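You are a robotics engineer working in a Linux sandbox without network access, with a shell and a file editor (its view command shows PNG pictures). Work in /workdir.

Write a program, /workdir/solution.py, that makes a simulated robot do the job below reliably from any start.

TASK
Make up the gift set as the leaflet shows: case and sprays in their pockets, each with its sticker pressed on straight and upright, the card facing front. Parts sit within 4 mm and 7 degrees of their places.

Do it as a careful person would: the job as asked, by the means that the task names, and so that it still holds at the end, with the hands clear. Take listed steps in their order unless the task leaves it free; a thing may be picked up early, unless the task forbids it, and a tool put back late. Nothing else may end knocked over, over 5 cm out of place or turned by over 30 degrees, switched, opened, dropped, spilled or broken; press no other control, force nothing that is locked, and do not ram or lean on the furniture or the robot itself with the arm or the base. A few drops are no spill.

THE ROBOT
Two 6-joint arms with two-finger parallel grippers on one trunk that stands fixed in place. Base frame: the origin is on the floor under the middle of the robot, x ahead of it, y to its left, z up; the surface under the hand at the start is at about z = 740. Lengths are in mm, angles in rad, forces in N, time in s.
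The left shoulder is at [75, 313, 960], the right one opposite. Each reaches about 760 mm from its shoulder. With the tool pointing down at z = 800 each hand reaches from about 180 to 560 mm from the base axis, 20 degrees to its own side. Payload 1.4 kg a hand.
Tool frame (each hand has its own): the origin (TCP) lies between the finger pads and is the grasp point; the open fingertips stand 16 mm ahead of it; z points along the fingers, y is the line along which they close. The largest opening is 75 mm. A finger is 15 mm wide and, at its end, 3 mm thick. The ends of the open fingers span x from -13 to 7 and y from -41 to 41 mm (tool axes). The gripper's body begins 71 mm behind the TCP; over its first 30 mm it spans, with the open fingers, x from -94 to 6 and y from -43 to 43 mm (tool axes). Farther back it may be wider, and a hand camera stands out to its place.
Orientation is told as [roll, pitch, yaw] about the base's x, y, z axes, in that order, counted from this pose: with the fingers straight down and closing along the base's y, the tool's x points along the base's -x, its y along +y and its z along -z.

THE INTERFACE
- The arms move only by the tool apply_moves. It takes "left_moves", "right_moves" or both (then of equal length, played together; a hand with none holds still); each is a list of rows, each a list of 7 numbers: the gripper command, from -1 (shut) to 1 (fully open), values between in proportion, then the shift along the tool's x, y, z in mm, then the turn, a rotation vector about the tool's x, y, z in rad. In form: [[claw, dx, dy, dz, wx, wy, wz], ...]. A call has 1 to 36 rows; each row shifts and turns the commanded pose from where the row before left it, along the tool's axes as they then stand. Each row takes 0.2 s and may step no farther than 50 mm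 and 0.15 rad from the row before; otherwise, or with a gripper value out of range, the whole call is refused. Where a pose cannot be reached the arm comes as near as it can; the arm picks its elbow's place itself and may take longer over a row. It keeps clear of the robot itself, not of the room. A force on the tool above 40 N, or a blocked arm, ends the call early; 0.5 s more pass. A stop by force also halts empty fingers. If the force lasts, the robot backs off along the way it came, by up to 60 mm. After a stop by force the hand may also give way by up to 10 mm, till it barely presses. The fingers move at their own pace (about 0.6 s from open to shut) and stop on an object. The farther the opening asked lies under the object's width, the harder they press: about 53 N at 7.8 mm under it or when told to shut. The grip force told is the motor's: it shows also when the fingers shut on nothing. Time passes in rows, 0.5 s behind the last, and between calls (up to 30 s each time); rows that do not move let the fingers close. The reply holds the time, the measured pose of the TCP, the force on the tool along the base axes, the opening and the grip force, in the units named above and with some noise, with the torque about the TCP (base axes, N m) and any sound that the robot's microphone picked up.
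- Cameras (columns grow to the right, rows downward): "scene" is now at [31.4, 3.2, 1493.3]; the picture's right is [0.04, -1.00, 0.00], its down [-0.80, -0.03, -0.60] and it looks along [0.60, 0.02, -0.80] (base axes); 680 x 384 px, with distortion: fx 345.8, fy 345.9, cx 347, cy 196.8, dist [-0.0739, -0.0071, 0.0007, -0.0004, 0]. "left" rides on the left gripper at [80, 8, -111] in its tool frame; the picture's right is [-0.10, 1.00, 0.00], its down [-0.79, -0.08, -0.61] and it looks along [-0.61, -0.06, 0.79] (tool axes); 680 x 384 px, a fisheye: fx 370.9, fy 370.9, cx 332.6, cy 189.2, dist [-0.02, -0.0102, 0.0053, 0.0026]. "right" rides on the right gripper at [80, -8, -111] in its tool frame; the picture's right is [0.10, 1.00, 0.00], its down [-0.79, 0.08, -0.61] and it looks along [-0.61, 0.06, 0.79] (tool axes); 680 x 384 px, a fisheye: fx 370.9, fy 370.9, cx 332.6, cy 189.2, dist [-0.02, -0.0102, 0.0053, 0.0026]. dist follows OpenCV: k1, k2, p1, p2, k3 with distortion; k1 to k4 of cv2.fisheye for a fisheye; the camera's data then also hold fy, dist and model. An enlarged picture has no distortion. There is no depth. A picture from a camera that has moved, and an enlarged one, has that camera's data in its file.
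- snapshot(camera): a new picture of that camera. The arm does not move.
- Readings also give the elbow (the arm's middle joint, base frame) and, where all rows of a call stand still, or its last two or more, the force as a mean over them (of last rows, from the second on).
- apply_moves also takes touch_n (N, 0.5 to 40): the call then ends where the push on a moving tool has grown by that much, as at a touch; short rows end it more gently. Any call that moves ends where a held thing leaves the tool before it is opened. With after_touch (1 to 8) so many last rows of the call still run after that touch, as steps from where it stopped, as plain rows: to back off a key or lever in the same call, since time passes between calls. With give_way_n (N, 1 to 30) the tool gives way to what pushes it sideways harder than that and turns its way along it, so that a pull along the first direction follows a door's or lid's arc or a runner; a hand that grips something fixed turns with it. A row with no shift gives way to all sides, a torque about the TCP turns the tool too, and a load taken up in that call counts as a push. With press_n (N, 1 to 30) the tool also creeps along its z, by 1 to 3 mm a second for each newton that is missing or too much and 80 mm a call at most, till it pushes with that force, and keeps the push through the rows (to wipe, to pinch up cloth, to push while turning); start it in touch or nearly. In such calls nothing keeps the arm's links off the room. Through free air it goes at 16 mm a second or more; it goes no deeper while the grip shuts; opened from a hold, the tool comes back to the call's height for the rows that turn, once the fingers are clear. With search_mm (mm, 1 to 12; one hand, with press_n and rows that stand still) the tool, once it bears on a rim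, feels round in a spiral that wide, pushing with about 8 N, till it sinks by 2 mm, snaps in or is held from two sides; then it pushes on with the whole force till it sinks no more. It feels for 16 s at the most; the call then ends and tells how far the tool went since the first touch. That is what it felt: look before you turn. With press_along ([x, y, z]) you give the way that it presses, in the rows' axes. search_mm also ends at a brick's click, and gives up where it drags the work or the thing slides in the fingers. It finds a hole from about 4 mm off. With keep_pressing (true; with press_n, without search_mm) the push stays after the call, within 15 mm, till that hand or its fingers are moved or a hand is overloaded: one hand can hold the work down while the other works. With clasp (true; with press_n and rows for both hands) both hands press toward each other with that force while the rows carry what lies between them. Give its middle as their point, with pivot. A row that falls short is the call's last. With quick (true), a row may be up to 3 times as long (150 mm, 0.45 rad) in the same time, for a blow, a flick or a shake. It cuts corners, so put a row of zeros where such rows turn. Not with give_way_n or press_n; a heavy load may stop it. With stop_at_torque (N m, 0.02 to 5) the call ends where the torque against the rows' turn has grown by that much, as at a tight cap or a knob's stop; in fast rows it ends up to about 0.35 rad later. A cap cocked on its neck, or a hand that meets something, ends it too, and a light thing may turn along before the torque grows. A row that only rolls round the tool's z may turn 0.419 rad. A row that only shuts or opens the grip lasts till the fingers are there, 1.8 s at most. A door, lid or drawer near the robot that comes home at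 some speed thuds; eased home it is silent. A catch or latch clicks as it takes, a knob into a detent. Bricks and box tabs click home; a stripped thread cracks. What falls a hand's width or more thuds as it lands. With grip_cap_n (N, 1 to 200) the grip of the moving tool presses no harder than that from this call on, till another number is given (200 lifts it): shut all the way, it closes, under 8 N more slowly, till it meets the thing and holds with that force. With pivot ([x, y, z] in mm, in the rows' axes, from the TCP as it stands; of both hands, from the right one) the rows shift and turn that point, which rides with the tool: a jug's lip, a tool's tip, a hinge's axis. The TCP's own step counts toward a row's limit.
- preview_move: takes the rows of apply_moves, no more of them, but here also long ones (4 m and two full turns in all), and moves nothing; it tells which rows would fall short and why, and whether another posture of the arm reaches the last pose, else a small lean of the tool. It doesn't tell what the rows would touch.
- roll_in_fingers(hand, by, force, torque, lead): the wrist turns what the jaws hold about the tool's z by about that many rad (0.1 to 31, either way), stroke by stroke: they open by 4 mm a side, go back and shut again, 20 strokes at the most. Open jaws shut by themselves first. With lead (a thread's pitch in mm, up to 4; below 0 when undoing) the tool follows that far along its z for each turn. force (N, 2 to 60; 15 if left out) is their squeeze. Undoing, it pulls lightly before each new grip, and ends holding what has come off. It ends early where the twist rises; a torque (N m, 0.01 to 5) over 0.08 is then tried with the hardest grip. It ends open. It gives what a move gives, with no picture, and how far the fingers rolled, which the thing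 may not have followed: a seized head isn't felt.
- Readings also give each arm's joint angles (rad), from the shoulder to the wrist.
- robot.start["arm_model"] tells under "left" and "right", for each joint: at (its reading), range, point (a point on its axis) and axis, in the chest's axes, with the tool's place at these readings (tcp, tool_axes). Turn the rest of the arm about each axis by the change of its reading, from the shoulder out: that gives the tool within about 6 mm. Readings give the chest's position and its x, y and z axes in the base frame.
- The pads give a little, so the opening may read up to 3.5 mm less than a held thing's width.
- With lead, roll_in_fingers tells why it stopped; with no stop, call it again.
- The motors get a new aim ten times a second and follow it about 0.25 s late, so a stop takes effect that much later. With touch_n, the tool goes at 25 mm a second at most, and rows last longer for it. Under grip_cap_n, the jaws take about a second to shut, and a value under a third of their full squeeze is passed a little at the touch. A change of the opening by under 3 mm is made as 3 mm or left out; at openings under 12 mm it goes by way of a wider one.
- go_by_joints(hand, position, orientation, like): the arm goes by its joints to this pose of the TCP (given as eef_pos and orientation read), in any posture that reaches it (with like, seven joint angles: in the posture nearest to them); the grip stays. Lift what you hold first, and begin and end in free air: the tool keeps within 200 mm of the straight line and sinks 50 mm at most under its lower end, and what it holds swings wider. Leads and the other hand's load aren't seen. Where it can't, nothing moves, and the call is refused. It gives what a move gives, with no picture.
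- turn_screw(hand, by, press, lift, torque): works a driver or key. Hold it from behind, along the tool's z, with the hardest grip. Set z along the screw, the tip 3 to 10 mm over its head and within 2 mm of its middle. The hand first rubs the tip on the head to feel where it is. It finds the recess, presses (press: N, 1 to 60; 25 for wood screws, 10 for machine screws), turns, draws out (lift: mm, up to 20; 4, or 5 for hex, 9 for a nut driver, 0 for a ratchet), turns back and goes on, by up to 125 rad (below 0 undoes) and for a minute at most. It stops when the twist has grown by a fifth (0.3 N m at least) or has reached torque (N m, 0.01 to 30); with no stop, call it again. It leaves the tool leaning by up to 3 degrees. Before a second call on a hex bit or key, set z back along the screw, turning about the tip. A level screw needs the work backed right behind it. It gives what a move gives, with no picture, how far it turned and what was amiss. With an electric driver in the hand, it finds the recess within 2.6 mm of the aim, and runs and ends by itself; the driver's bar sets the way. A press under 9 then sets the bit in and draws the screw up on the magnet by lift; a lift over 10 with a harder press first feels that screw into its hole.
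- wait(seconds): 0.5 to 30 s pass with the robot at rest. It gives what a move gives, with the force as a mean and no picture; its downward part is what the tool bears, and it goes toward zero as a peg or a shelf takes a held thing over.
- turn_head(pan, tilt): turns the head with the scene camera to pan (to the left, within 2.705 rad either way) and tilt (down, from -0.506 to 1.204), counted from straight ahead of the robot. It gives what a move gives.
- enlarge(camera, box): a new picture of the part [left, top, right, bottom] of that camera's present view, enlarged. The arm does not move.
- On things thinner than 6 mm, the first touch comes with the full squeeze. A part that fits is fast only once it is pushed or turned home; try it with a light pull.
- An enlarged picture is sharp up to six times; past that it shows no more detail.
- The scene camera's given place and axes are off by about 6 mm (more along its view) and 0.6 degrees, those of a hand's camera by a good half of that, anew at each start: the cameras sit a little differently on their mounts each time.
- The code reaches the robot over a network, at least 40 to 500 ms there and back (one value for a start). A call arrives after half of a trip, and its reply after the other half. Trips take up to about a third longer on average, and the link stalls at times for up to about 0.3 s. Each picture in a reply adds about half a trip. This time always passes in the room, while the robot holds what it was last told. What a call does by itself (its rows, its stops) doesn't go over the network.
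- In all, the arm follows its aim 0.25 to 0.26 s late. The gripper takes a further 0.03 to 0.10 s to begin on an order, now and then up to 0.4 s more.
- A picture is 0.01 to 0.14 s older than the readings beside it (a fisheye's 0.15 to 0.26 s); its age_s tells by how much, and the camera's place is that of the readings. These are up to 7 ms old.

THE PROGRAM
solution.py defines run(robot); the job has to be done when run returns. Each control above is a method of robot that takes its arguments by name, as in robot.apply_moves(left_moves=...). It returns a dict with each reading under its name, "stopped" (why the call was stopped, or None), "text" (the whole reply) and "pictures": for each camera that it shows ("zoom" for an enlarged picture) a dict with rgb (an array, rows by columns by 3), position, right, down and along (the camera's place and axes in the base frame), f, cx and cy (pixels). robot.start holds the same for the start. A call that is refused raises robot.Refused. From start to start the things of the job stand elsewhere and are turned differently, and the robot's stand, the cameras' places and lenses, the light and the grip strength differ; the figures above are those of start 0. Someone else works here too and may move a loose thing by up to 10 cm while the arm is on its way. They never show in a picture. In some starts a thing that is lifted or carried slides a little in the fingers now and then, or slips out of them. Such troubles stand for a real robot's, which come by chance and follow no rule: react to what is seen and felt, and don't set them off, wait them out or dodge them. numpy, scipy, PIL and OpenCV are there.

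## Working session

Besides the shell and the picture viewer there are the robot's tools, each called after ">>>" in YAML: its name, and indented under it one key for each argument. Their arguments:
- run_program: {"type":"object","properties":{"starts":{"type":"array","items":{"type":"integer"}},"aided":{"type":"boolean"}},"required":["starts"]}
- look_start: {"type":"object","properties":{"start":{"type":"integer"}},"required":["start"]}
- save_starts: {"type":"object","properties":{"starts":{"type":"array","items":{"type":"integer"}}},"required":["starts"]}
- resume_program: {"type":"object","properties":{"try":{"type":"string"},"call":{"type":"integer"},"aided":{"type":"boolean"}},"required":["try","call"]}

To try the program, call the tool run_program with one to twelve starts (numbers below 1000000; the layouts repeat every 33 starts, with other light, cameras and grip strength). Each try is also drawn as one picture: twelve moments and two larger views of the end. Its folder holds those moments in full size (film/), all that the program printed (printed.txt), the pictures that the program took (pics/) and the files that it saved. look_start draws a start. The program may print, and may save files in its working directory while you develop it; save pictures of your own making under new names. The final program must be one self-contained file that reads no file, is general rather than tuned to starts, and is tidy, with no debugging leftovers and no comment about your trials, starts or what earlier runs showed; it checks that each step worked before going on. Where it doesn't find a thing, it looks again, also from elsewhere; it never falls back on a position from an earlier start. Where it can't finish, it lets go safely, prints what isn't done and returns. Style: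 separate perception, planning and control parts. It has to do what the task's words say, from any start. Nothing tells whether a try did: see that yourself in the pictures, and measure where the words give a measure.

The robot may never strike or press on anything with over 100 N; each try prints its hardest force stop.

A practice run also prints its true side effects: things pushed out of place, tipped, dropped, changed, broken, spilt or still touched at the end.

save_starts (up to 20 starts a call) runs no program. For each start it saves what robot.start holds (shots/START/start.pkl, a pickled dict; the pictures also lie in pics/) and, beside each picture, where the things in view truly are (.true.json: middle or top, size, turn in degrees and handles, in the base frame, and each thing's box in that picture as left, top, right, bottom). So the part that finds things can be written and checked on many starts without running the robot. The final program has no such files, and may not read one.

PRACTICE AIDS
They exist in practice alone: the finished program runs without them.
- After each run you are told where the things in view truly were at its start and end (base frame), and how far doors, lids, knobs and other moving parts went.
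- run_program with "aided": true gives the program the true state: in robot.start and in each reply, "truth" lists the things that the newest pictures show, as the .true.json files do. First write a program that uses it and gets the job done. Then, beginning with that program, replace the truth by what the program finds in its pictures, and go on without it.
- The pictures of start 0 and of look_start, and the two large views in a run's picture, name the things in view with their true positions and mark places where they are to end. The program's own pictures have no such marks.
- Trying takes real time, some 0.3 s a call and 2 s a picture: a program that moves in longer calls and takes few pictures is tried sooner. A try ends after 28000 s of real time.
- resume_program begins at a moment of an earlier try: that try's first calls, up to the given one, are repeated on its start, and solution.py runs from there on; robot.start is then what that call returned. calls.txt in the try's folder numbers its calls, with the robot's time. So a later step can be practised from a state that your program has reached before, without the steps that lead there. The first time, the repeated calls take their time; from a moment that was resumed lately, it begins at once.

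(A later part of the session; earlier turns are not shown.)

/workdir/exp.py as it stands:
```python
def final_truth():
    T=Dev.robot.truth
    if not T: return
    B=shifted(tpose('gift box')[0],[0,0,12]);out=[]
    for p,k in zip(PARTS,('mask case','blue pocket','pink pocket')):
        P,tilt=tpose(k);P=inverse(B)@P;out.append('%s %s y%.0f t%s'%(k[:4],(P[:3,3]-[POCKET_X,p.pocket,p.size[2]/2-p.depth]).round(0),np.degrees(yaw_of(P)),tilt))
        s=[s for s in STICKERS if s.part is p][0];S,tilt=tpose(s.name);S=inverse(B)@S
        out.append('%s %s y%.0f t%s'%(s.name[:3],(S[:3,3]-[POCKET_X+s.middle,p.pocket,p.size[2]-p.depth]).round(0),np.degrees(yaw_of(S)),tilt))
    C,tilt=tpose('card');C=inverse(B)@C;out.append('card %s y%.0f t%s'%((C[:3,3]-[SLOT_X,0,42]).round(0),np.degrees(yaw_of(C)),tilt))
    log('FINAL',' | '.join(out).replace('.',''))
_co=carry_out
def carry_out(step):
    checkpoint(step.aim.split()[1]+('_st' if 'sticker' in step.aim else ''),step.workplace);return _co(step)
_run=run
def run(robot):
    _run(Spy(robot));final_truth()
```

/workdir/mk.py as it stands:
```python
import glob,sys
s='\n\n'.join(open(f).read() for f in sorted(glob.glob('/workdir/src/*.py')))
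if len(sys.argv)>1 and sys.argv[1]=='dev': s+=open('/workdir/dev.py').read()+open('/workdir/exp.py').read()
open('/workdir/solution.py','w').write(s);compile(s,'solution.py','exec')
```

View /workdir/m.png

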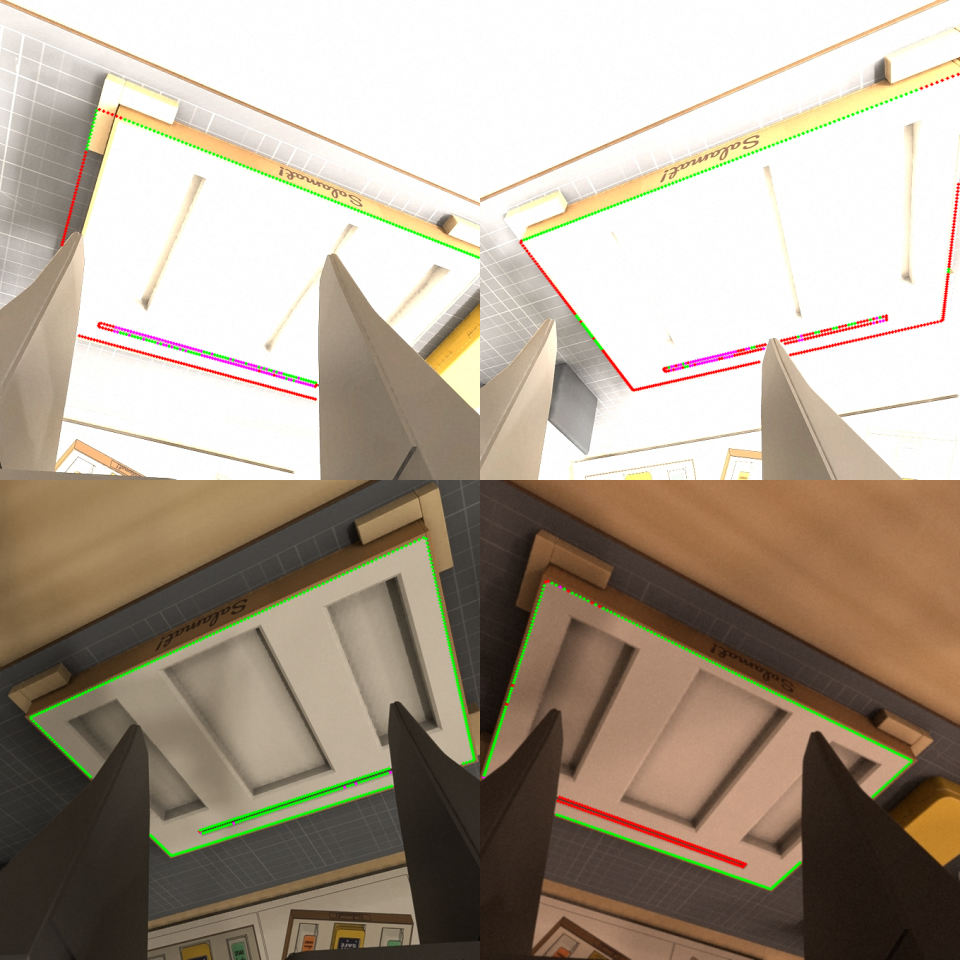

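```bash
cd /workdir; python3 mk.py; python3 lint.py solution.py; wc -l solution.py; cp -r src src_113
```

```text
attrs stored never read {'__doc__'}
top unused {'run'}
undefined? merit {'pose', 'freedom'}
undefined? cost {'least_leeway', 'grasp', 'scene', 'arm'}
undefined? seam {'self', 'view'}
undefined? wire_share {'place', 'view', 'circles'}
long lines []
trailing ws []
3+ blanks []
no 2 blanks []
2457 lines
2456 solution.py
```

>>> run_program:
  starts: [21167,20485]

```text
start 21167: the program ran to its end; ended at 772 s after 442 calls; force stops 0; side effects: none; picture: runs/113_start21167/film.png
truly, at the start (base frame, mm): yellow mask case middle [490.0, 242.0, 759.0], turned -88.0 degrees; pink pocket spray middle [514.0, 420.0, 765.0], turned 20.0 degrees; blue pocket spray middle [496.0, 319.0, 765.0], turned -86.0 degrees; navy sticker middle [556.0, -210.0, 814.0], turned -90.0 degrees; green sticker middle [543.0, -270.0, 814.0], turned -90.0 degrees; orange sticker middle [543.0, -150.0, 814.0], turned -90.0 degrees; yellow greeting card middle [628.0, 340.0, 811.0], turned -90.0 degrees; gift box middle [500.0, 55.0, 760.0], turned -90.0 degrees; sticker peel block middle [572.0, -210.0, 781.0], turned -90.0 degrees; gift set board middle [545.0, 55.0, 753.0], turned -90.0 degrees
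truly, at the end (base frame, mm): yellow mask case middle [490.0, 56.0, 774.0], turned -90.0 degrees; pink pocket spray middle [489.0, 131.0, 777.0], turned -90.0 degrees; blue pocket spray middle [489.0, -34.0, 777.0], turned -89.0 degrees; navy sticker middle [489.0, 56.0, 785.0], turned -90.0 degrees; green sticker middle [467.0, 137.0, 794.0], turned -89.0 degrees; orange sticker middle [467.0, -27.0, 794.0], turned -90.0 degrees; yellow greeting card middle [562.0, 56.0, 814.0], turned -90.0 degrees; pen pot middle [-15.0, 680.0, 799.0], turned 180.0 degrees; sticker peel block middle [571.0, -210.0, 781.0], turned -90.0 degrees
The gift set is made up.

start 20485: the program ran to its end; ended at 933 s after 476 calls; force stops 0; side effects: none; picture: runs/113_start20485/film.png
truly, at the start (base frame, mm): yellow mask case middle [490.0, 192.0, 759.0], turned -88.0 degrees; pink pocket spray middle [509.0, 372.0, 765.0], turned 84.0 degrees; blue pocket spray middle [496.0, 269.0, 765.0], turned -86.0 degrees; navy sticker middle [556.0, -260.0, 814.0], turned -90.0 degrees; green sticker middle [543.0, -320.0, 814.0], turned -90.0 degrees; orange sticker middle [543.0, -200.0, 814.0], turned -90.0 degrees; yellow greeting card middle [627.0, 290.0, 811.0], turned -90.0 degrees; pen pot middle [-15.0, 630.0, 799.0], turned 180.0 degrees; sticker peel block middle [572.0, -260.0, 781.0], turned -90.0 degrees
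truly, at the end (base frame, mm): yellow mask case middle [489.0, 6.0, 774.0], turned -90.0 degrees; pink pocket spray middle [488.0, 80.0, 777.0], turned -90.0 degrees; blue pocket spray middle [490.0, -84.0, 777.0], turned -89.0 degrees; navy sticker middle [488.0, 6.0, 785.0], turned -90.0 degrees; green sticker middle [466.0, 86.0, 794.0], turned -90.0 degrees; orange sticker middle [470.0, -77.0, 794.0], turned -89.0 degrees; yellow greeting card middle [564.0, 6.0, 814.0], turned -90.0 degrees; pen pot middle [-15.0, 630.0, 799.0], turned 180.0 degrees; sticker peel block middle [571.0, -259.0, 781.0], turned -90.0 degrees
The gift set is made up.
```

```bash
cd /workdir; cat src/00_head.py src/20_models.py src/45_scene.py src/90_run.py
```

```text
"""Makes up the gift set: case and sprays into their pockets, stickers on, card into its slot.

Things are found by fitting their known outlines to enlarged pictures. The gift box serves as
the landmark by which the cameras and the arms' readings are set right. The file has three main
parts: perception (where things are), planning (how to take them) and control (doing it).
"""

from collections import namedtuple
from contextlib import suppress
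from functools import lru_cache, partial
from itertools import combinations, islice, product
from operator import attrgetter

import cv2
import numpy as np
from scipy.spatial.transform import Rotation


class Trouble(Exception):
    """A step did not work."""
# ---------------------------------------------------------------------------
# What is known beforehand: the shapes of the gripper and of the things (mm)
# ---------------------------------------------------------------------------

FULL_OPENING = 75.0
TIP = 16.0
# Cross sections of a finger in the tool frame: z, x from, x to, thickness.
FINGER = [(16.0, -4.7, 5.0, 1.4), (11.8, -10.3, 7.8, 1.6), (-14.8, -29.1, 7.9, 6.3),
          (-50.3, -63.8, 8.6, 20.5), (-72.0, -94.0, 8.6, 23.0)]

# The heights of the table, the mat on it, the top of the box and the stickers on their peel block.
TABLE_Z = 740.0
MAT_Z = 748.0
BOX_Z = 772.0
LINER_Z = 814.3

# The beam that the robot's shoulders stand on, by two opposite corners.
BEAM = np.array([[-200.0, -440.0, 0.0], [165.0, 440.0, 860.0]])

# The frame of the box: origin in the middle of its top, x to the back, y to the left.
BOX_SIZE = (158.0, 236.0)
POCKET_X = -12.0
SLOT_X = 63.0
SLOT_DEPTH, SLOT_PLAY = 19.0, 1.4
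# The lean in its slot (degrees) at which the middle of the card comes to be 4 mm off its place.
CARD_LEAN = 4.2
MAT_MIDDLE, MAT_SIZE = (45.0, 0.0), (290.0, 780.0)

# The frame of the card: origin in the middle of its lower edge, x through it, z up.
CARD_WIDTH, CARD_HEIGHT, CARD_THICKNESS = 160.0, 122.0, 1.5
CARD_TOP = np.array([[0, -CARD_WIDTH / 2, CARD_HEIGHT], [0, CARD_WIDTH / 2, CARD_HEIGHT]])

# The card's stand is a bar: the heights of its slot's floor and of its top, and its width behind the slot.
BAR_FLOOR_Z, BAR_TOP_Z, BAR_BACK = 750.0, 766.0, 10.0


def finger_sections(gap, side):
    """The corners of a finger's cross sections in the tool frame, from its tip back."""
    return [np.array([[x, side * (gap / 2 + y), z] for x in (back, front) for y in (0, thickness)])
            for z, back, front, thickness in FINGER]


def gripper_bodies(gap):
    """The gripper as convex bodies in the tool frame."""
    bodies = [cuboid((-94, -41, -90), (9, 41, -66))]
    for side in (-1, 1):
        sections = finger_sections(gap, side)
        bodies += [np.vstack(sections[:3]), np.vstack(sections[2:])]
    return bodies


def hand_bodies(gap):
    """The gripper with the wrist behind it and the camera on its stick."""
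    return gripper_bodies(gap) + [cuboid((-65, -38, -215), (30, 38, -90)), cuboid((30, -18, -135), (102, 18, -98))]
# ---------------------------------------------------------------------------
# Perception: finding the things
# ---------------------------------------------------------------------------

WORK_LOW, WORK_HIGH = np.array([240.0, -560.0]), np.array([710.0, 620.0])
WORK_AREA = cuboid((330, -480, MAT_Z), (690, 520, MAT_Z))
MAP_STEP = 2.0


def best_match(view, feature, z, inner, outer, yaws):
    """Seen from above at height z: where a feature stands out most in a rectangle against
    a frame around it. Returns that pose and by how much it stands out."""
    grid = lattice(*(np.arange(low, high, MAP_STEP) for low, high in zip(WORK_LOW, WORK_HIGH)), [z])[:, :, 0]
    pixels = view.project(grid)
    seen = view.shows(pixels)
    values = feature(view.colours(pixels))
    values = np.where(seen, values, np.median(values[seen]) if seen.any() else 0).astype(np.float32)
    span = np.arange(-int(norm(outer) / 2 / MAP_STEP), int(norm(outer) / 2 / MAP_STEP) + 1) * MAP_STEP
    offsets = lattice(span, span, [0])[:, :, 0, :2]
    best = (np.eye(4), -np.inf)
    for yaw in rad(yaws):
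        local = 2 * np.abs(offsets @ rotation(Z * yaw)[:2, :2])
        inside = np.all(local <= inner, -1)
        frame = np.all(local <= outer, -1) & np.any(local > (np.array(inner) + outer) / 2, -1)
        scores = cv2.filter2D(values, -1, (inside / inside.sum() - frame / frame.sum()).astype(np.float32))
        place = np.unravel_index(np.argmax(scores), scores.shape)
        if scores[place] > best[1]:
            best = (flat_pose(grid[place], yaw), float(scores[place]))
    return best


class Scene:
    """Where the things are, as last seen."""

    def __init__(self, head):
        self.head = head
        self.box = None
        self.card = None
        self.places = {}

    def pocket(self, part):
        """The pose of a part that sits in its pocket."""
        return self.box @ make_pose([POCKET_X, part.pocket, part.size[2] / 2 - part.depth])

    def slot(self):
        """The pose of the card in its slot."""
        return self.box @ make_pose([SLOT_X, 0, -SLOT_DEPTH])

    def is_seated(self, part):
        """Whether a part was in its pocket, the right way round, when it was last seen."""
        if part.name not in self.places:
            return False
        twist = difference(self.places[part.name], self.pocket(part))
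        return bool(np.all(np.abs(twist) < [3.0, 2.5, 3.0, rad(7), rad(3), rad(3)]))

    def covers(self, middle, size, point, margin=0.0):
        """Whether a rectangle, given in the box's frame, lies under a point."""
        return bool(np.all(np.abs(transform(inverse(self.box), point)[:2] - middle) < np.array(size) / 2 + margin))

    def ground(self, point):
        """The height of what lies under a point."""
        if self.covers((0, 0), BOX_SIZE, point):
            return BOX_Z
        return MAT_Z if self.covers(MAT_MIDDLE, MAT_SIZE, point) else TABLE_Z

    def box_outline(self):
        return transform(self.box, BOX_PIECES[0].corners)

    def outline(self, part, pose=None):
        """The corners of the block around a part, where it lies or at another pose."""
        return transform(self.places[part.name] if pose is None else pose, cuboid(*part_blocks(part)[0]))

    def find_box(self):
        """Finds the box with the head's camera, and sets that camera right by it."""
        wide = self.head.look(WORK_AREA, 0)
        guess, contrast = best_match(wide, lambda colours: np.log(colours[..., 2] + 10), BOX_Z,
                                     (150, 228), (210, 290), np.arange(-40, 41, 5))
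        view = self.head.look(transform(guess, BOX_PIECES[0].corners), 25)
        self.hide_card(view)
        fit = fit_outline([view], BOX_PIECES, guess, freedom_of((8, 8, 8), (0.7, 0.7, 3)))
        if contrast < 0.25 or not trusted(fit, 0.7):
            return False
        seated = [part for part in PARTS if self.is_seated(part)]
        before, self.box = self.box, flat_pose([*fit.pose[:2, 3], BOX_Z], yaw_of(fit.pose))
        for part in seated:
            self.places[part.name] = self.box @ inverse(before) @ self.places[part.name]
        view.pose = self.head.pose = self.box @ inverse(fit.pose) @ self.head.pose
        self.head.balance(view, self.box)
        return True

    def align_head(self):
        """Sets the head's camera right by the box, which is taken to be where it was."""
        view = self.head.look(self.box_outline(), 25)
        self.hide_card(view)
        for part in PARTS:
            if part.name in self.places:
                view.hide(self.outline(part))
        fit = fit_outline([view], BOX_PIECES, self.box, freedom_of((2, 2, 0.3), (0.05, 0.05, 0.7)))
        if trusted(fit, 0.7):
            self.head.pose = self.box @ inverse(fit.pose) @ self.head.pose
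        return trusted(fit, 0.7)

    def sight_box(self, camera, view, *in_the_way):
        """Sets a hand's calibration right by the box in one of its pictures. Returns how well it was seen, or 0."""
        hidden = list(view.hidden)
        for body in [*in_the_way, *(self.outline(part) for part in PARTS if part.name in self.places)]:
            view.hide(body)
        support = camera.fit_landmark(view, BOX_PIECES, self.box)
        if support:
            camera.balance(view, self.box)
        view.hidden = hidden
        return support

    def hide_card(self, view):
        if self.card is not None:
            view.hide(transform(self.card, cuboid((-10, -CARD_WIDTH / 2, 0), (10, CARD_WIDTH / 2, CARD_HEIGHT))))

    def over_box(self, pose):
        return self.covers((0, 0), BOX_SIZE, pose[:3, 3], 25)

    def hide_nearer(self, view, point):
        """Marks the parts that lie between the camera and a point as being in the way."""
        for part in PARTS:
            if part.name in self.places:
                if norm(self.places[part.name][:2, 3] - view.eye[:2]) < norm(point[:2] - view.eye[:2]) - 25:
                    view.hide(self.outline(part))

    def fit_part(self, part, views, pose, shift=5.0, turn=5.0):
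        """Fits a lying part. On the box it may lie at any height and askew."""
        if self.over_box(pose):
            return fit_outline(views, part.pieces, pose, freedom_of((shift, shift, 4), (2, 4, turn)), floor=BOX_Z + 1)
        return fit_outline(views, part.pieces, pose, freedom_of((shift, shift, 2), (1, 1.5, turn)))

    def confirm_seated(self, part):
        """Looks with the head's camera whether a part sits in its pocket, and where exactly."""
        pocket = self.pocket(part)
        view = self.head.look(self.outline(part, pocket), 20)
        fit = fit_outline([view], part.pieces, pocket, freedom_of((2, 1.5, 0.3), (0.5, 0.3, 1.5)), floor=BOX_Z + 1)
        return self.accept(part, fit) and self.is_seated(part)

    def refit_seated(self, part, view):
        """Follows a part as it shifts in its pocket."""
        freedom = freedom_of((1, 1.5, 0), (0, 0, 1))
        self.accept(part, fit_outline([view], part.pieces, self.places[part.name], freedom, floor=BOX_Z + 1))

    def orient_case(self, view):
        """Tells the case's ends apart in a view of its right side. The dark seam under its lid is
        broken by the latch in the middle of that side, and by two hinges on the other."""
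        def seam(places):
            wall = lattice(places, [-CASE.size[1] / 2], np.arange(-1, 9, 0.25))[:, 0]
            shades = brightness(view.colours(view.project(transform(self.places[CASE.name], wall))))
            return np.median((np.minimum(shades[:, :-12], shades[:, 12:]) - shades[:, 6:-6]).max(1))

        if seam([-4, -2, 0, 2, 4]) > 0.12 + 1.5 * seam([-32, -28, -24, 24, 28, 32]):
            self.places[CASE.name] = self.places[CASE.name] @ flat_pose([0, 0, 0], np.pi)

    def orient_spray(self, part, view):
        """Tells whether a spray has rolled over: then a view of its right side lacks the wire of its key ring."""
        angles = rad(np.arange(160, 381, 10))
        circles = np.multiply.outer(RING_RADIUS + np.array([-2.5, 0, 2.5]), np.column_stack(
            [np.cos(angles), np.sin(angles), np.zeros(len(angles))]))

        def wire_share(middle):
            inner, wire, outer = np.log(view.colours(view.project(transform(place, middle + circles))) + 10)
            return np.mean(ramp(np.sum((wire - inner) * (wire - outer), 1), 0.01, 0.05))

        place, steps = self.places[part.name], np.arange(-3.75, 4, 0.75)
        if max(map(wire_share, RING_MIDDLE + lattice(steps, steps, [0]).reshape(-1, 3))) < 0.45:
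            self.places[part.name] = place @ rolled(-90)

    def guess_part(self, part, view):
        """Poses to try for a part, from its colour in a picture."""
        lift, z = part.size[2] / 2, MAT_Z
        for _ in range(2):
            if part is CASE:
                pose, contrast = best_match(view, yellow, z + lift, (108, 52), (140, 84), np.arange(-90, 90, 10))
            else:
                pose, contrast = best_match(view, part.colour, z + lift, (16, 16), (56, 56), [0])
            z = self.ground(pose[:3, 3])
        if contrast < 0.3:
            return []
        if part is CASE:
            return [pose]
        return [flat_pose(pose[:3, 3], yaw) @ make_pose([-23, 0, 0]) for yaw in rad(np.arange(0, 360, 24))]

    def search_part(self, part, camera, area=WORK_AREA):
        """Searches an area for a part. Returns whether it was found."""
        self.places.pop(part.name, None)
        wide = camera.look(area, 0)
        guesses = self.guess_part(part, wide)
        if not guesses:
            return False
        view = camera.look(np.vstack([self.outline(part, guess) for guess in guesses]), 15)
        fit = max((self.fit_part(part, [view], guess, 5.0, 10.0) for guess in guesses), key=attrgetter("support"))
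        return self.accept(part, self.fit_part(part, [view], self.levelled(part, fit.pose), 3.0, 3.0))

    def levelled(self, part, pose):
        """The pose of a part that lies flat at this place, unless it is on the box."""
        if self.over_box(pose):
            return pose
        middle = transform(pose, [part.balance, 0, 0])
        return flat_pose([*pose[:2, 3], self.ground(middle) + part.size[2] / 2], yaw_of(pose))

    def accept(self, thing, fit):
        """Notes a thing's fitted pose if it can be trusted. Returns whether it can."""
        if trusted(fit):
            self.places[thing.name] = fit.pose
        return trusted(fit)

    def search_sticker(self, sticker, camera, area=WORK_AREA):
        """Searches an area for a sticker on the peel block. Returns whether it was found."""
        inner = np.array(sticker.size) - 4
        guess, contrast = best_match(camera.look(area, 0), sticker.colour, LINER_Z, inner, inner + 24, [-15, 0, 15])
        if contrast < 0.2:
            return False
        view = camera.look(transform(guess, sticker.pieces[0].corners), 25)
        fit = fit_outline([view], sticker.pieces, guess, freedom_of((4, 4, 0.3), (0.2, 0.2, 8)), 1.0)
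        return self.accept(sticker, fit)

    def sticker_place(self, sticker):
        """The pose of a sticker that is on its part."""
        part = self.places[sticker.part.name]
        return upright(part) @ make_pose([sticker.middle, 0, sticker.part.size[2] / 2])

    def fit_laid_sticker(self, sticker, views):
        """By how much a sticker on its part is off its place, or None if it is not seen there."""
        place = self.sticker_place(sticker)
        for spread in (1.0, 3.0):
            freedom = freedom_of((3 * spread, 3 * spread, 0.5), (0.5, 1, 4 * spread))
            fit = fit_outline(views, sticker.pieces, place, freedom, 1.0)
            if trusted(fit, 0.5):
                return difference(fit.pose, place) * [1, 1, 0, 0, 0, 1]
        return None

    def fit_standing_card(self, view, pose, freedom):
        view.hide(transform(upright(pose), cuboid((-14, -95, -4), (14, 95, 20))))
        return fit_outline([view], CARD_PIECES, pose, freedom)

    def search_card(self, camera, area=WORK_AREA):
        """Searches an area for the card in its stand. Returns whether it was found."""
        wide = camera.look(area + [0, 0, 50], 0)
        for part in PARTS:
            if part.name in self.places:
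                wide.hide(self.outline(part))
        border_z = BAR_FLOOR_Z + CARD_HEIGHT - 6
        guess, contrast = best_match(wide, yellow, border_z, (8, 150), (36, 190), np.arange(-20, 21, 4))
        if contrast < 0.2:
            return False
        guess[2, 3] = BAR_FLOOR_Z
        view = camera.look(transform(guess, CARD_PIECES[0].corners), 20)
        fit = self.fit_standing_card(view, guess, freedom_of((6, 6, 0.3), (0.2, 3, 2)))
        if trusted(fit):
            self.card = fit.pose
        return trusted(fit)

    def refit_card(self, view, pose):
        """The standing card's pose as a hand's camera sees it. A fit that leans it quite otherwise has
        caught only its upper edge."""
        fit = self.fit_standing_card(view, pose, freedom_of((4, 4, 3), (1, 1.5, 1.5)))
        return fit.pose if trusted(fit) and abs(difference(fit.pose, pose)[4]) < rad(3) else pose

    def card_foot(self, view):
        """How far behind the slot of its stand the card bears on the bar: where its yellow border begins,
        or at the bar's back edge if its top is bare. 0 if the card's border is down in the slot."""
        steps = np.arange(-8, 26, 0.25)
        top = lattice(steps, np.arange(-55, 56, 5), [BAR_TOP_Z - BAR_FLOOR_Z])[:, :, 0]
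        colours = view.colours(view.project(transform(upright(self.card), top)))
        border = yellow(colours) > 0.5
        shown = border.sum(0) >= 12
        if shown.mean() > 0.6:
            return min(float(np.median(steps[border.argmax(0)][shown])), BAR_BACK)
        wood, behind = np.median(coolness(colours[steps < -4])), coolness(colours[np.abs(steps - 6) < 2])
        return BAR_BACK if np.mean(np.abs(behind - wood) < 0.13) > 0.8 else 0.0

    def card_lean(self, views):
        """By how many degrees the card leans away from the robot in its slot, or None if it is not seen in there."""
        fit = fit_outline(views, CARD_PIECES, self.slot(), freedom_of((1, 1, 4), (1.5, 3, 0.5)), floor=BOX_Z + 1)
        off = difference(fit.pose, self.slot())
        if trusted(fit, 0.7) and off[2] < 3.5 and np.all(np.abs(off) < [4, 4, 6, *rad([3, 7, 3])]):
            return float(np.degrees(off[4]))
        return None
# ---------------------------------------------------------------------------
# The job
# ---------------------------------------------------------------------------

def carry_out(step):
    """Does a step. If that fails, for whatever reason, says why and frees the hands. Returns whether it worked."""
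    try:
        step.do()
    except Exception as error:
        print(f"Gave up on '{step.aim}': {error}.")
        with suppress(Trouble):
            step.give_up()
        return False
    return True


def run(robot):
    """Does the steps in the leaflet's order, then looks the set over and says what is not done."""
    workplace = Workplace(robot)
    steps = [*(PartStep(workplace, part) for part in PARTS),
             *(StickerStep(workplace, sticker) for sticker in STICKERS),
             CardStep(workplace)]
    try:
        workplace.prepare()
        worked = [step for step in steps if carry_out(step)]
        workplace.survey()
        steps = [step for step in steps if not (step in worked and step.is_done())]
    except Exception as error:
        print(f"Stopped: {error}.")
    for step in steps:
        print(f"Not done: {step.aim}.")
    if not steps:
        print("The gift set is made up.")
```

```bash
cd /workdir; sed -n 138,330p src/70_job.py; cat src/75_sticker.py
```

```text
class PartStep:
    """Puts a part into its pocket: with the left hand, or with the right one where that does not reach."""

    def __init__(self, workplace, part):
        self.workplace, self.part = workplace, part
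        self.scene, self.arm = workplace.scene, workplace.left
        self.aim = f"the {part.name} in its pocket"
        self.held = self.origin = None

    @property
    def camera(self):
        return self.workplace.cameras[self.arm]

    @property
    def place(self):
        return self.scene.places[self.part.name]

    def do(self):
        trouble = Trouble(f"the {self.part.name} does not go into its pocket")
        for _ in range(10):
            if self.part.name not in self.scene.places:
                self.workplace.search(partial(self.scene.search_part, self.part), self.part.name,
                                      [(0, 280), (0, 0), (0, 420), (-150, 200)])
            try:
                if self.scene.is_seated(self.part) and self.is_right_way_round():
                    return
                transfer = self.approach()
                self.pick(transfer)
                self.put(transfer.goal)
                self.check(transfer)
            except Trouble as error:
                trouble = error
                self.recover()
        raise trouble

    def is_right_way_round(self):
        right = self.workplace.right
        self.workplace.watch_from_side(right, -self.part.pocket)
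        view = self.workplace.look(self.workplace.cameras[right], self.scene.outline(self.part))
        if self.part is CASE:
            self.scene.orient_case(view)
        else:
            self.scene.orient_spray(self.part, view)
        return self.scene.is_seated(self.part)

    def is_done(self):
        return self.scene.confirm_seated(self.part)

    def give_up(self):
        if self.held is not None:
            self.recover()

    def place_partner(self, *poses):
        """Has the other hand watch the work at some poses from its side, or rest if the work is over there."""
        partner = self.arm.partner
        aside = max(partner.sign * (inverse(self.scene.box) @ pose)[1, 3] for pose in poses)
        if aside > BOX_SIZE[1] / 2 + 25:
            self.workplace.rest(partner)
        else:
            self.workplace.watch_from_side(partner, aside)

    def side_view(self, points):
        return self.workplace.look(self.workplace.cameras[self.arm.partner], points)

    def refit(self):
        """Looks at the lying part again. Returns whether it is where it was thought to be."""
        before = self.place
        views = [self.camera.look(self.scene.outline(self.part), 12)]
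        if self.scene.over_box(before):
            views.append(self.side_view(self.scene.outline(self.part)))
        if not self.scene.accept(self.part, self.scene.fit_part(self.part, views, before)):
            area = before[:3, 3] + cuboid((-150, -150, 0), (150, 150, 0))
            if not self.scene.search_part(self.part, self.camera, area):
                raise Trouble(f"the {self.part.name} is no longer where it was")
        twist = difference(self.place, before)
        return norm(twist[:3]) < 12 and norm(twist[3:]) < rad(8)

    def approach(self):
        """Brings the open fingers around the part, following it if it is moved. Returns the plan."""
        for _ in range(4):
            transfer = TransferPlanner(self.scene, self.part).plan([self.workplace.left, self.workplace.right])
            self.arm = transfer.arm
            self.place_partner(self.place, transfer.goal)
            self.workplace.travel(self.arm, self.place @ transfer.grasp @ HOVER)
            self.arm.grip(transfer.opening)
            if not self.refit():
                continue
            self.arm.move(self.place @ transfer.grasp @ CLOSE_BY)
            if self.refit():
                self.arm.move(self.place @ transfer.grasp, 8.0)
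                self.arm.settle(self.place @ transfer.grasp, (2.5, 2.0, 1.5), 4)
                if self.arm.miss(self.place @ transfer.grasp, (4.0, 3.0, 3.0)) < 1.5:
                    return transfer
            self.workplace.back_off(self.arm)
        raise Trouble(f"the fingers do not get around the {self.part.name}")

    def is_gripped(self):
        return abs(self.arm.gap - self.part.size[1] + 1) < 4

    def pick(self, transfer):
        """Shuts the fingers on the part and lifts it."""
        self.arm.grip(0)
        if not self.is_gripped():
            raise Trouble(f"the fingers missed the {self.part.name}")
        self.origin = self.arm.pose
        self.held = inverse(transfer.grasp)
        self.held[[0, 2], 3] = (inverse(self.arm.pose) @ self.place)[[0, 2], 3]
        del self.scene.places[self.part.name]
        self.arm.move(shifted(self.arm.pose, [0, 0, 40]), 8.0)
        self.look_at_load()

    def look_at_load(self, with_box=False):
        """Finds how the part sits in the fingers now, and, over the box, how the hand stands."""
        outline = self.scene.outline(self.part, self.arm.pose @ self.held)
        views = [self.camera.look(outline, 45 if with_box else 15)]
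        if with_box:
            sighted = self.scene.sight_box(self.camera, views[0], outline)
            if not (sighted or self.workplace.sight_box(self.arm.partner)):
                raise Trouble("the gift box is no longer where it was")
            views.append(self.side_view(outline))
        for shift, turn in [(3.0, 4.0), (10.0, 15.0)]:
            freedom = freedom_of((shift, 0.5, shift), (0.3, turn, 0.3), self.arm.pose[:3, :3])
            fit = fit_outline(views, self.part.pieces, self.arm.pose @ squared(self.held), freedom)
            if trusted(fit, 0.5) and self.is_gripped():
                self.held = inverse(self.arm.pose) @ fit.pose
                return
        raise Trouble(f"the {self.part.name} is not seen in the fingers")

    def tool_for(self, goal, height):
        """The tool's pose with the part so high above a goal."""
        return shifted(goal, [0, 0, height]) @ inverse(self.held)

    def put(self, goal):
        """Sets the part down, and lets go once it is all the way down."""
        in_box = self.scene.ground(goal[:3, 3]) == BOX_Z
        rim = self.part.depth if in_box else 0.0
        load = transform(self.held, part_points(self.part))
        self.workplace.travel(self.arm, self.tool_for(goal, rim + 28), self.part, load, 18.0)
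        self.place_partner(goal)
        for _ in range(4):
            self.look_at_load(in_box)
            self.arm.move(self.tool_for(goal, rim + 8), 8.0)
            self.look_at_load(in_box)
            if in_box:
                self.arm.move(self.tool_for(goal, rim + 4), 5.0)
                self.arm.settle(self.tool_for(goal, rim + 4), (1.0, 1.0, 3.0))
            self.arm.move(self.tool_for(goal, -4), 4.0)
            if self.arm.pose[2, 3] - self.tool_for(goal, 0)[2, 3] < 3.5:
                self.scene.places[self.part.name] = self.scene.levelled(self.part, goal)
                self.let_go()
                return
            self.arm.move(self.tool_for(goal, rim + 20), 8.0)
        raise Trouble(f"the {self.part.name} does not go down")

    def let_go(self):
        self.arm.grip(self.part.size[1] + 12)
        self.held = None
        self.workplace.back_off(self.arm, 30)

    def check(self, transfer):
        """Looks at the part where it was put. One that was left to tip over has to be searched for."""
        if transfer.goal[2, 2] < 0.95:
            self.workplace.rest(self.arm)
            del self.scene.places[self.part.name]
            return
        self.arm.move(transfer.goal @ transfer.grasp @ HOVER)
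        self.arm.grip(FULL_OPENING)
        if self.scene.is_seated(self.part):
            self.workplace.sight_box(self.arm)
        self.refit()

    def recover(self):
        """Takes a part that is still held back to where it came from, frees the hand and looks around."""
        with suppress(Trouble):
            self.workplace.back_off(self.arm.partner, 50)
            self.workplace.rest(self.arm.partner)
        if self.held is not None and self.is_gripped():
            load = transform(self.held, part_points(self.part))
            self.arm.move(shifted(self.arm.pose, [0, 0, 20]))
            self.workplace.travel(self.arm, shifted(self.origin, [0, 0, 40]), self.part, load, 18.0)
            self.arm.move(self.origin, 5.0)
        with suppress(Trouble):
            self.let_go()
        self.scene.places.pop(self.part.name, None)
        self.workplace.survey()
class StickerStep:
    """Peels a sticker and lays it on its part with the right hand, pins it with the left, and presses it on."""

    def __init__(self, workplace, sticker):
        self.workplace, self.sticker, self.scene = workplace, sticker, workplace.scene
        self.arm, self.helper = workplace.right, workplace.left
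        self.aim = f"the {sticker.name} on the {sticker.part.name}"
        self.length = sticker.size[0]
        self.held = self.goal = self.skew = self.pin = None

    def do(self):
        attempt(self.fetch, self.workplace.draw_back, 4)
        tolerances = iter(np.linspace(1.0, 3.4, 12))
        attempt(lambda: self.line_up(islice(tolerances, 4)), self.lift, 3)
        attempt(self.release, self.unpin, 2)
        attempt(self.press, self.workplace.draw_back, 2)
        self.workplace.survey()
        if not self.is_done():
            raise Trouble(f"the {self.sticker.name} is not straight on the {self.sticker.part.name}")

    def is_done(self):
        if not self.scene.confirm_seated(self.sticker.part):
            return False
        corners = transform(self.scene.sticker_place(self.sticker), self.sticker.pieces[0].corners)
        off = self.scene.fit_laid_sticker(self.sticker, [self.workplace.head.look(corners, 20)])
        return off is not None and norm(off[:2]) < 4 and abs(off[5]) < rad(7)

    def give_up(self):
        if self.held is not None:
            self.arm.grip(12)
        self.workplace.draw_back()

    def fetch(self):
        """Peels the sticker, unless it is in the fingers already, and brings it to its part."""
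        self.workplace.survey()
        self.plan()
        search = partial(self.scene.search_sticker, self.sticker)
        if self.held is None:
            self.workplace.search(search, self.sticker.name, [(30, -260), (30, -360)])
        if self.held is None or search(self.workplace.head):
            self.peel()
        self.bring()

    def plan(self):
        """Finds the sticker's place on its part, and how the hands can lay and pin it there."""
        part = self.sticker.part
        if not self.scene.confirm_seated(part):
            raise Trouble(f"the {part.name} is not in its pocket")
        self.goal = self.scene.sticker_place(self.sticker)
        self.skew = plan_skew(self.arm, self.sticker, self.goal)
        laying = self.goal @ laying_pose(self.sticker, usual_hold(self.sticker, self.skew))
        obstacles = Obstacles(self.scene, part).with_hand(laying, 10)
        self.pin = plan_press(self.helper, [self.pinning_spot()], obstacles)[1]
        if self.pin is None:
            raise Trouble(f"the left hand does not reach the {part.name}")

    def hovering(self, height):
        """The tool's pose with the sticker's far end so high above its place."""
        return self.goal @ offered_pose(self.sticker, height) @ inverse(self.held)

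    def pinning_spot(self):
        return transform(self.goal, pinning_spot(self.sticker))

    def peel(self):
        """Pinches the end that stands out over the peel block, and lifts the sticker off."""
        place, camera = self.scene.places[self.sticker.name], self.workplace.cameras[self.arm]
        path = [place @ pose for pose in peeling_path(self.sticker, self.skew)]
        self.workplace.travel(self.arm, shifted(path[0], [-45, 0, 25]))
        self.arm.grip(20)
        for pose in (shifted(path[0], [-22, 0, 2]), shifted(path[0], [-8, 0, 0]), path[0]):
            view = camera.look(transform(place, self.sticker.pieces[0].corners), 15)
            if not camera.fit_landmark(view, self.sticker.pieces, place):
                raise Trouble(f"the {self.sticker.name} is no longer where it was")
            self.arm.move(pose, 7.0)
        self.arm.settle(path[0], (1.5, 1.5, 1.5), 4)
        self.arm.grip(0)
        tip = transform(inverse(place) @ self.arm.pose, Z * TIP)
        self.held = inverse(pinch_pose([*tip[:2], 0], self.skew, 0.0))
        self.arm.move(path[-1], 4.0, by_way_of=path[1:-1])

    def bring(self):
        """Holds the sticker above its place, with the left hand's camera on it."""
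        load = transform(self.held, self.sticker.pieces[0].corners)
        self.workplace.travel(self.arm, self.hovering(30), load=load, speed=20.0)
        sighted = self.workplace.sight_box(self.arm)
        self.workplace.travel(self.helper, shifted(self.pin, self.pinning_spot() - X * 12) @ make_pose([-8, 0, -80]))
        self.helper.grip(0)
        if not (self.workplace.sight_box(self.helper) or sighted):
            raise Trouble("the gift box is no longer where it was")
        self.look_at_load()

    def views(self, pose):
        """Pictures of the sticker by the head and by the left hand."""
        cameras = [self.workplace.head, self.workplace.cameras[self.helper]]
        return [self.workplace.look(camera, transform(pose, self.sticker.pieces[0].corners)) for camera in cameras]

    def fit(self, views, pose, hinge):
        """The sticker's pose in some pictures, or in the hand's alone if an arm hides it from the head.
        It may slope otherwise about a hinge."""
        for shown, spread in product([views, views[1:]], (1.0, 3.0)):
            freedom = [*freedom_of((2 * spread, 2 * spread, 1), (1, 0, 3 * spread), pose[:3, :3]),
                       turn_about(pose[:3, 1] * rad(3 * spread), hinge, pose[:3, 3])]
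            fit = fit_outline(shown, self.sticker.pieces, pose, freedom, 1.0)
            if trusted(fit, 0.5):
                return fit.pose
        raise Trouble(f"the {self.sticker.name} is not seen in the fingers")

    def look_at_load(self):
        """Finds how the sticker stands in the fingers."""
        pose = self.arm.pose @ self.held
        self.held = inverse(self.arm.pose) @ self.fit(self.views(pose), pose, transform(self.arm.pose, Z * TIP))

    def misalignment(self):
        """By how much the resting sticker is off its place. Its part may have shifted under the touch."""
        resting = offered_pose(self.sticker, 0, LAID_SLOPE)
        views = self.views(self.goal @ resting)
        found = self.fit(views, self.goal @ resting, transform(self.goal, X * self.length / 2))
        views[0].hide(transform(found, 1.08 * self.sticker.pieces[0].corners))
        self.scene.refit_seated(self.sticker.part, views[0])
        self.goal = self.scene.sticker_place(self.sticker)
        return difference(found, self.goal @ resting) * [1, 1, 0, 0, 0, 1]

    def line_up(self, tolerances):
        """Rests the sticker's far end on its part, and slides it right there, with one slide for each of some
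        tolerances (mm). Its glue may cling, so it is aimed with care before it touches."""
        self.arm.move(self.hovering(12), 6.0)
        self.look_at_load()
        self.arm.move(self.hovering(4), 6.0)
        self.arm.settle(self.hovering(4), (1.0, 0.6, 1.5), 4)
        self.look_at_load()
        aim = self.goal @ laying_pose(self.sticker, self.held)
        self.arm.move(aim, 3.0)
        for tolerance in tolerances:
            self.arm.settle(aim, (0.7, 0.7, 1.5), 4)
            off = self.misalignment()
            if norm(off[:2]) < tolerance and abs(off[5]) < rad(2 * tolerance):
                return
            here = make_pose([*self.arm.pose[:2, 3], aim[2, 3]], self.arm.pose[:3, :3])
            aim = displaced(shifted(here, -off[:3]), -turn_about(off[3:], self.goal[:3, 3], here[:3, 3]))
        raise Trouble(f"the {self.sticker.name} does not come to its place")

    def lift(self):
        self.arm.move(shifted(self.arm.pose, Z * 15), 3.0)

    def dab(self, arm, tool, point):
        """Presses on a point, and stays there. Returns whether the fingers met it."""
        height = max(arm.pose[2, 3], tool[2, 3] + point[2] + 7)
        way = [make_pose([*pose[:2, 3], height], tool[:3, :3]) for pose in (arm.pose, shifted(tool, point))]
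        arm.push(shifted(tool, point - Z), -Z * PRESSING_FORCE, way)
        return arm.miss(shifted(tool, point), (8.0, 8.0, 9.0), 4.0) < 1

    def pin_down(self):
        """Presses on the sticker's far end, and aims anew if the fingers come down beside the spot."""
        spot = aim = self.pinning_spot()
        for _ in range(4):
            self.helper.move(shifted(self.pin, aim + Z * 12), 10.0)
            self.helper.settle(shifted(self.pin, aim + Z * 12), (2.0, 2.0, 4.0), 3)
            self.dab(self.helper, self.pin, aim)
            off = ((self.helper.pose @ inverse(self.pin))[:3, 3] - spot) * [1, 1, 0]
            if -6 < off[0] < 3 and abs(off[1]) < 6:
                return
            aim = aim - 0.8 * off

    def release(self):
        """Pins the sticker down and draws the right fingers off it."""
        self.pin_down()
        self.arm.grip(6)
        tip = transform(inverse(self.goal) @ self.arm.pose, Z * TIP)
        self.arm.move(self.goal @ pinch_pose(tip + [-30, 0, 2], self.skew), 3.0)
        clear = self.goal @ pinch_pose(tip + [-42, -45, 12], self.skew)
        self.arm.move(self.scene.box @ pinch_pose([-80, -230, 100], 0.0, rad(45)), 20.0, by_way_of=[clear])
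        self.held = None
        self.unpin()

    def unpin(self):
        self.helper.move(shifted(self.helper.pose, Z * 25), 7.0)

    def press(self):
        """Presses the sticker on all over, with the hand that can do it more upright."""
        spots = transform(self.goal, pressing_spots(self.sticker))
        plans = {arm: plan_press(arm, spots[[0, 1, -2, -1]], Obstacles(self.scene, self.sticker.part))
                 for arm in (self.helper, self.arm)}
        arm = min(plans, key=lambda arm: plans[arm][0])
        tool = plans[arm][1]
        if tool is None:
            raise Trouble(f"no hand reaches all over the {self.sticker.name}")
        self.workplace.rest(arm.partner)
        self.workplace.travel(arm, shifted(tool, spots[0] + Z * 45))
        self.workplace.sight_box(arm)
        arm.grip(0)
        arm.move(shifted(tool, spots[0] + Z * 8))
        missed = sum(not (self.dab(arm, tool, spot) or self.dab(arm, tool, spot)) for spot in spots)
        arm.move(shifted(arm.pose, Z * 30), 8.0)
        if missed > 1:
            raise Trouble(f"the {self.sticker.name} is not pressed on all over")
```

```bash
cd /workdir; cat src/78_card.py; grep -n -i -E "trial|start [0-9]|earlier run|debug|TODO|open\(|pickle|truth" solution.py
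```

```text
class CardStep:
    """Takes the card out of its stand with the left hand, changes the grip, and sets it into the slot of the box."""

    def __init__(self, workplace):
        self.workplace, self.scene, self.arm = workplace, workplace.scene, workplace.left
        self.camera = workplace.cameras[self.arm]
        self.onlookers = [workplace.head, workplace.cameras[workplace.right]]
        self.aim = "the card in its slot"
        self.regrip = self.place = self.held = None
        self.reserve = self.tilt = self.foot = self.slant = 0

    def do(self):
        attempt(self.fetch, self.withdraw, 4)
        attempt(self.change_grip, self.lift, 2)
        attempt(self.insert, self.lift, 8)
        grasp = inverse(self.held)
        self.let_go()
        self.scene.card = self.scene.slot()
        self.straighten(grasp)
        self.workplace.rest(self.arm)
        if not self.is_done():
            raise Trouble("the card does not sit in its slot")

    def is_done(self):
        with suppress(Trouble):
            return abs(self.lean([self.workplace.head])) < CARD_LEAN
        return False

    def give_up(self):
        if self.held is None:
            self.withdraw()
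            return
        for action in (self.lift, self.stand, self.let_go):
            with suppress(Trouble):
                action()

    def fetch(self):
        """Gets the card out of its stand and into the fingers, with a firmer push each time it stays in."""
        self.workplace.survey()
        self.workplace.search(self.scene.search_card, "card", [(30, 290), (30, 200)])
        self.regrip = plan_regrip(self.arm, self.scene)
        self.workplace.watch_from_side(self.arm.partner)
        self.approach()
        for push in (1.5, 1.8, 2.1, 2.5):
            self.draw_out(push)
            if self.is_out() and self.reach_down():
                return self.take_up()
        raise Trouble("the card does not come out of its stand")

    def is_out(self):
        """Looks how far behind the slot of its stand the card's foot is."""
        view = self.workplace.look(self.workplace.head, transform(self.scene.card, CARD_PIECES[0].corners), 25)
        self.foot = self.scene.card_foot(view)
        return self.foot > 1.5

    def fork_pose(self, shift=(0, 0, 0)):
        return shifted(upright(self.place) @ fork_grasp(self.tilt), shift)

    def open_wide(self):
        self.arm.grip(fork_opening(self.tilt) + 24)

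    def approach(self):
        """Brings the open fingers over the card's upper edge."""
        self.place = self.scene.card
        self.tilt = plan_tilt(self.arm, self.place, self.reserve)
        self.workplace.travel(self.arm, self.fork_pose(ABOVE_CARD))
        self.open_wide()
        self.refit()
        self.tilt = plan_tilt(self.arm, self.place, self.reserve)
        self.arm.move(self.fork_pose(AT_CARD_TOP), 6.0)
        self.refit()

    def withdraw(self):
        """Takes the fingers off the card the way they came, and keeps more reach in reserve for the next time."""
        self.held = None
        self.reserve += 7
        self.open_wide()
        if self.place is not None and self.arm.miss(self.fork_pose(), (60, 60, 60), 30) < 1:
            self.arm.move(self.fork_pose(ABOVE_CARD), 6.0, by_way_of=[self.fork_pose(AT_CARD_TOP)])

    def refit(self):
        view = self.workplace.look(self.camera, transform(self.place, CARD_TOP), 30)
        self.place = self.scene.refit_card(view, self.place)

    def draw_out(self, push):
        """The stand is too far away to hold the fingers square to the card, and a squeeze would jam it
        in there. So they stay a little open, and a light push forward (N) wedges the card between them.
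        As it comes free, it steps onto the top of its stand and stays upright between the fingers."""
        self.open_wide()
        self.arm.move(self.fork_pose(), 6.0)
        self.arm.settle(self.fork_pose(), (2.0, 5.0, 2.5), 4)
        if self.arm.miss(self.fork_pose(), (4.0, 8.0, 9.0), 3.0) > 1:
            raise Trouble("the fingers do not get around the card")
        self.arm.grip(fork_opening(self.tilt), 10.0)
        lead = self.arm.lead_for(X * push, self.arm.joints, transform(self.place, Z * 8))
        with suppress(Trouble):
            self.arm.move(self.fork_pose(), 4.0, lead)
            self.arm.move(self.fork_pose(Z * CARD_LIFT), 10.0, lead)

    def reach_down(self):
        """Takes the card deeper between the fingers. Returns whether it has stayed out of its stand."""
        on_top = upright(self.place) @ make_pose([self.foot, 0, BAR_TOP_Z - BAR_FLOOR_Z])
        self.arm.grip(fork_opening(self.tilt, DEEP_BITE) + 5)
        with suppress(Trouble):
            self.arm.move(on_top @ fork_grasp(self.tilt, DEEP_BITE), 4.0)
        return self.is_out()

    def take_up(self):
        """Pinches the card. That swings its foot off the back of the stand, so it comes to hang lower."""
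        self.pinch()
        self.held, self.scene.card = inverse(shifted(card_grasp(), Z * 40)), None
        attempt(self.present, self.lift, 3)

    def present(self):
        """Lifts the card off its stand and holds it upright before the head's camera."""
        if self.arm.miss(self.fork_pose(), (60, 60, 60), 30) < 1:
            self.workplace.back_off(self.arm, 65, 6.0)
        self.carry(shifted(self.regrip.stopover, Z * 25) @ inverse(self.held))
        self.look_at_load([self.workplace.head], 3.0, range(0, 61, 15))

    def pinch(self):
        """Shuts the fingers lightly, so that the card can settle between them, and then firmly."""
        with suppress(Trouble):
            self.arm.grip(0, 12.0)
        if self.arm.gap > 6:
            raise Trouble("the fingers do not close on the card")
        self.arm.grip(0)

    def look_at_load(self, cameras, doubt=1.0, rises=(0,)):
        """Finds how the card hangs in the fingers. It may be higher than expected by any of some rises."""
        guesses = [self.arm.pose @ self.held @ make_pose(Z * rise) for rise in rises]
        pose, tip = guesses[0], transform(self.arm.pose, Z * TIP)
        corners = np.vstack([transform(guess, CARD_PIECES[0].corners) for guess in guesses])
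        views = [self.workplace.look(camera, corners, 20) for camera in cameras]
        for spread, least_support in [(doubt, 0.85), (3 * doubt, 0.6)]:
            across = 1.8 * spread if len(views) > 1 else 2.5
            freedom = [*freedom_of((across, 2 * spread, 2 * spread), (0, 0, min(spread, 2)), pose[:3, :3]),
                       turn_about(pose[:3, 0] * rad(spread), tip, pose[:3, 3]),
                       turn_about(pose[:3, 1] * rad(min(spread, 2)), tip, pose[:3, 3])]
            fit = max((fit_outline(views, CARD_PIECES, guess, freedom) for guess in guesses), key=attrgetter("support"))
            if trusted(fit, least_support):
                self.held = inverse(self.arm.pose) @ fit.pose
                return
        raise Trouble("the card is not seen in the fingers")

    def carry(self, tool):
        self.workplace.travel(self.arm, tool, load=transform(self.held, card_points()), speed=15.0)

    def stand(self):
        """Stands the card on its lower edge at the stopover."""
        tool = self.regrip.stopover @ inverse(self.held)
        self.carry(shifted(tool, Z * 30))
        self.arm.move(tool, 5.0)

    def change_grip(self):
        """Lets the standing card loose between the fingers, and slides them to where they hold it for its slot."""
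        self.stand()
        self.arm.grip(13)
        tool = self.regrip.stopover @ self.regrip.grasp
        rise = CARD_HEIGHT - CARD_BITE - transform(inverse(self.held), Z * TIP)[2]
        self.arm.move(tool, 6.0, by_way_of=[shifted(self.arm.pose, Z * rise)])
        self.pinch()
        self.held = inverse(self.arm.pose) @ self.regrip.stopover
        self.arm.move(shifted(tool, Z * 40), 8.0)
        self.look_at_load([self.workplace.head], 3.0)

    def tool_for(self, height):
        """The tool's pose with the card's lower edge so high above the top of the box."""
        return entering_card(self.scene, self.slant, height) @ inverse(self.held)

    def choose_slant(self):
        self.slant = plan_slant(self.arm, self.scene, inverse(self.held))[1]

    def insert(self):
        """Lowers the card into its slot under the eyes of the head and the right hand."""
        card = transform(self.arm.pose @ self.held, CARD_PIECES[0].corners)
        if not (self.workplace.sight_box(self.workplace.right, card) or self.scene.find_box()):
            raise Trouble("the gift box is no longer where it was")
        self.choose_slant()
        self.carry(self.tool_for(30))
        self.look_at_load(self.onlookers)
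        self.choose_slant()
        for height in (14, 6):
            self.arm.move(self.tool_for(height), 5.0)
            self.look_at_load(self.onlookers)
        self.arm.settle(self.tool_for(4), (1.0, 1.0, 2.0), 6)
        for depth in (10, min(SLOT_DEPTH, SLOT_PLAY / rad(self.slant + 0.1))):
            self.arm.move(self.tool_for(-depth - 2), 2.5)
            if self.arm.pose[2, 3] - self.tool_for(-depth)[2, 3] > 5:
                raise Trouble("the card does not go into its slot")

    def lift(self):
        self.arm.move(shifted(self.arm.pose, [-8, 0, 30]), 3.0, by_way_of=[shifted(self.arm.pose, [-1.5, 0, 15])])

    def let_go(self):
        self.arm.grip(44)
        self.held = None
        self.arm.move(shifted(self.arm.pose, [-5, 0, CARD_BITE + 8]), 6.0)

    def lean(self, cameras):
        corners = transform(self.scene.slot(), CARD_PIECES[0].corners)
        lean = self.scene.card_lean([self.workplace.look(camera, corners, 20) for camera in cameras])
        if lean is None:
            raise Trouble("the card is not seen in its slot")
        return lean

    def straighten(self, grasp):
        """The card has so much play in its slot that it may lean too far. Then a finger eases it upright."""
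        for _ in range(4):
            lean = self.lean(self.onlookers)
            if abs(lean) < CARD_LEAN - 1:
                return
            tool, way = nudging_pose(self.scene, lean, self.slant, grasp), -np.sign(lean)
            self.arm.move(tool, 5.0)
            self.arm.grip(22)
            for _ in range(8):
                tool[0, 3] = self.arm.pose[0, 3] + way * (1.0 + 1.5 * abs(lean))
                self.arm.move(tool, 1.5)
                lean = self.lean(self.onlookers)
                if way * lean > -0.3:
                    break
            self.arm.grip(44)
            self.arm.move(shifted(tool, [-8, 0, 32]), 6.0)
```

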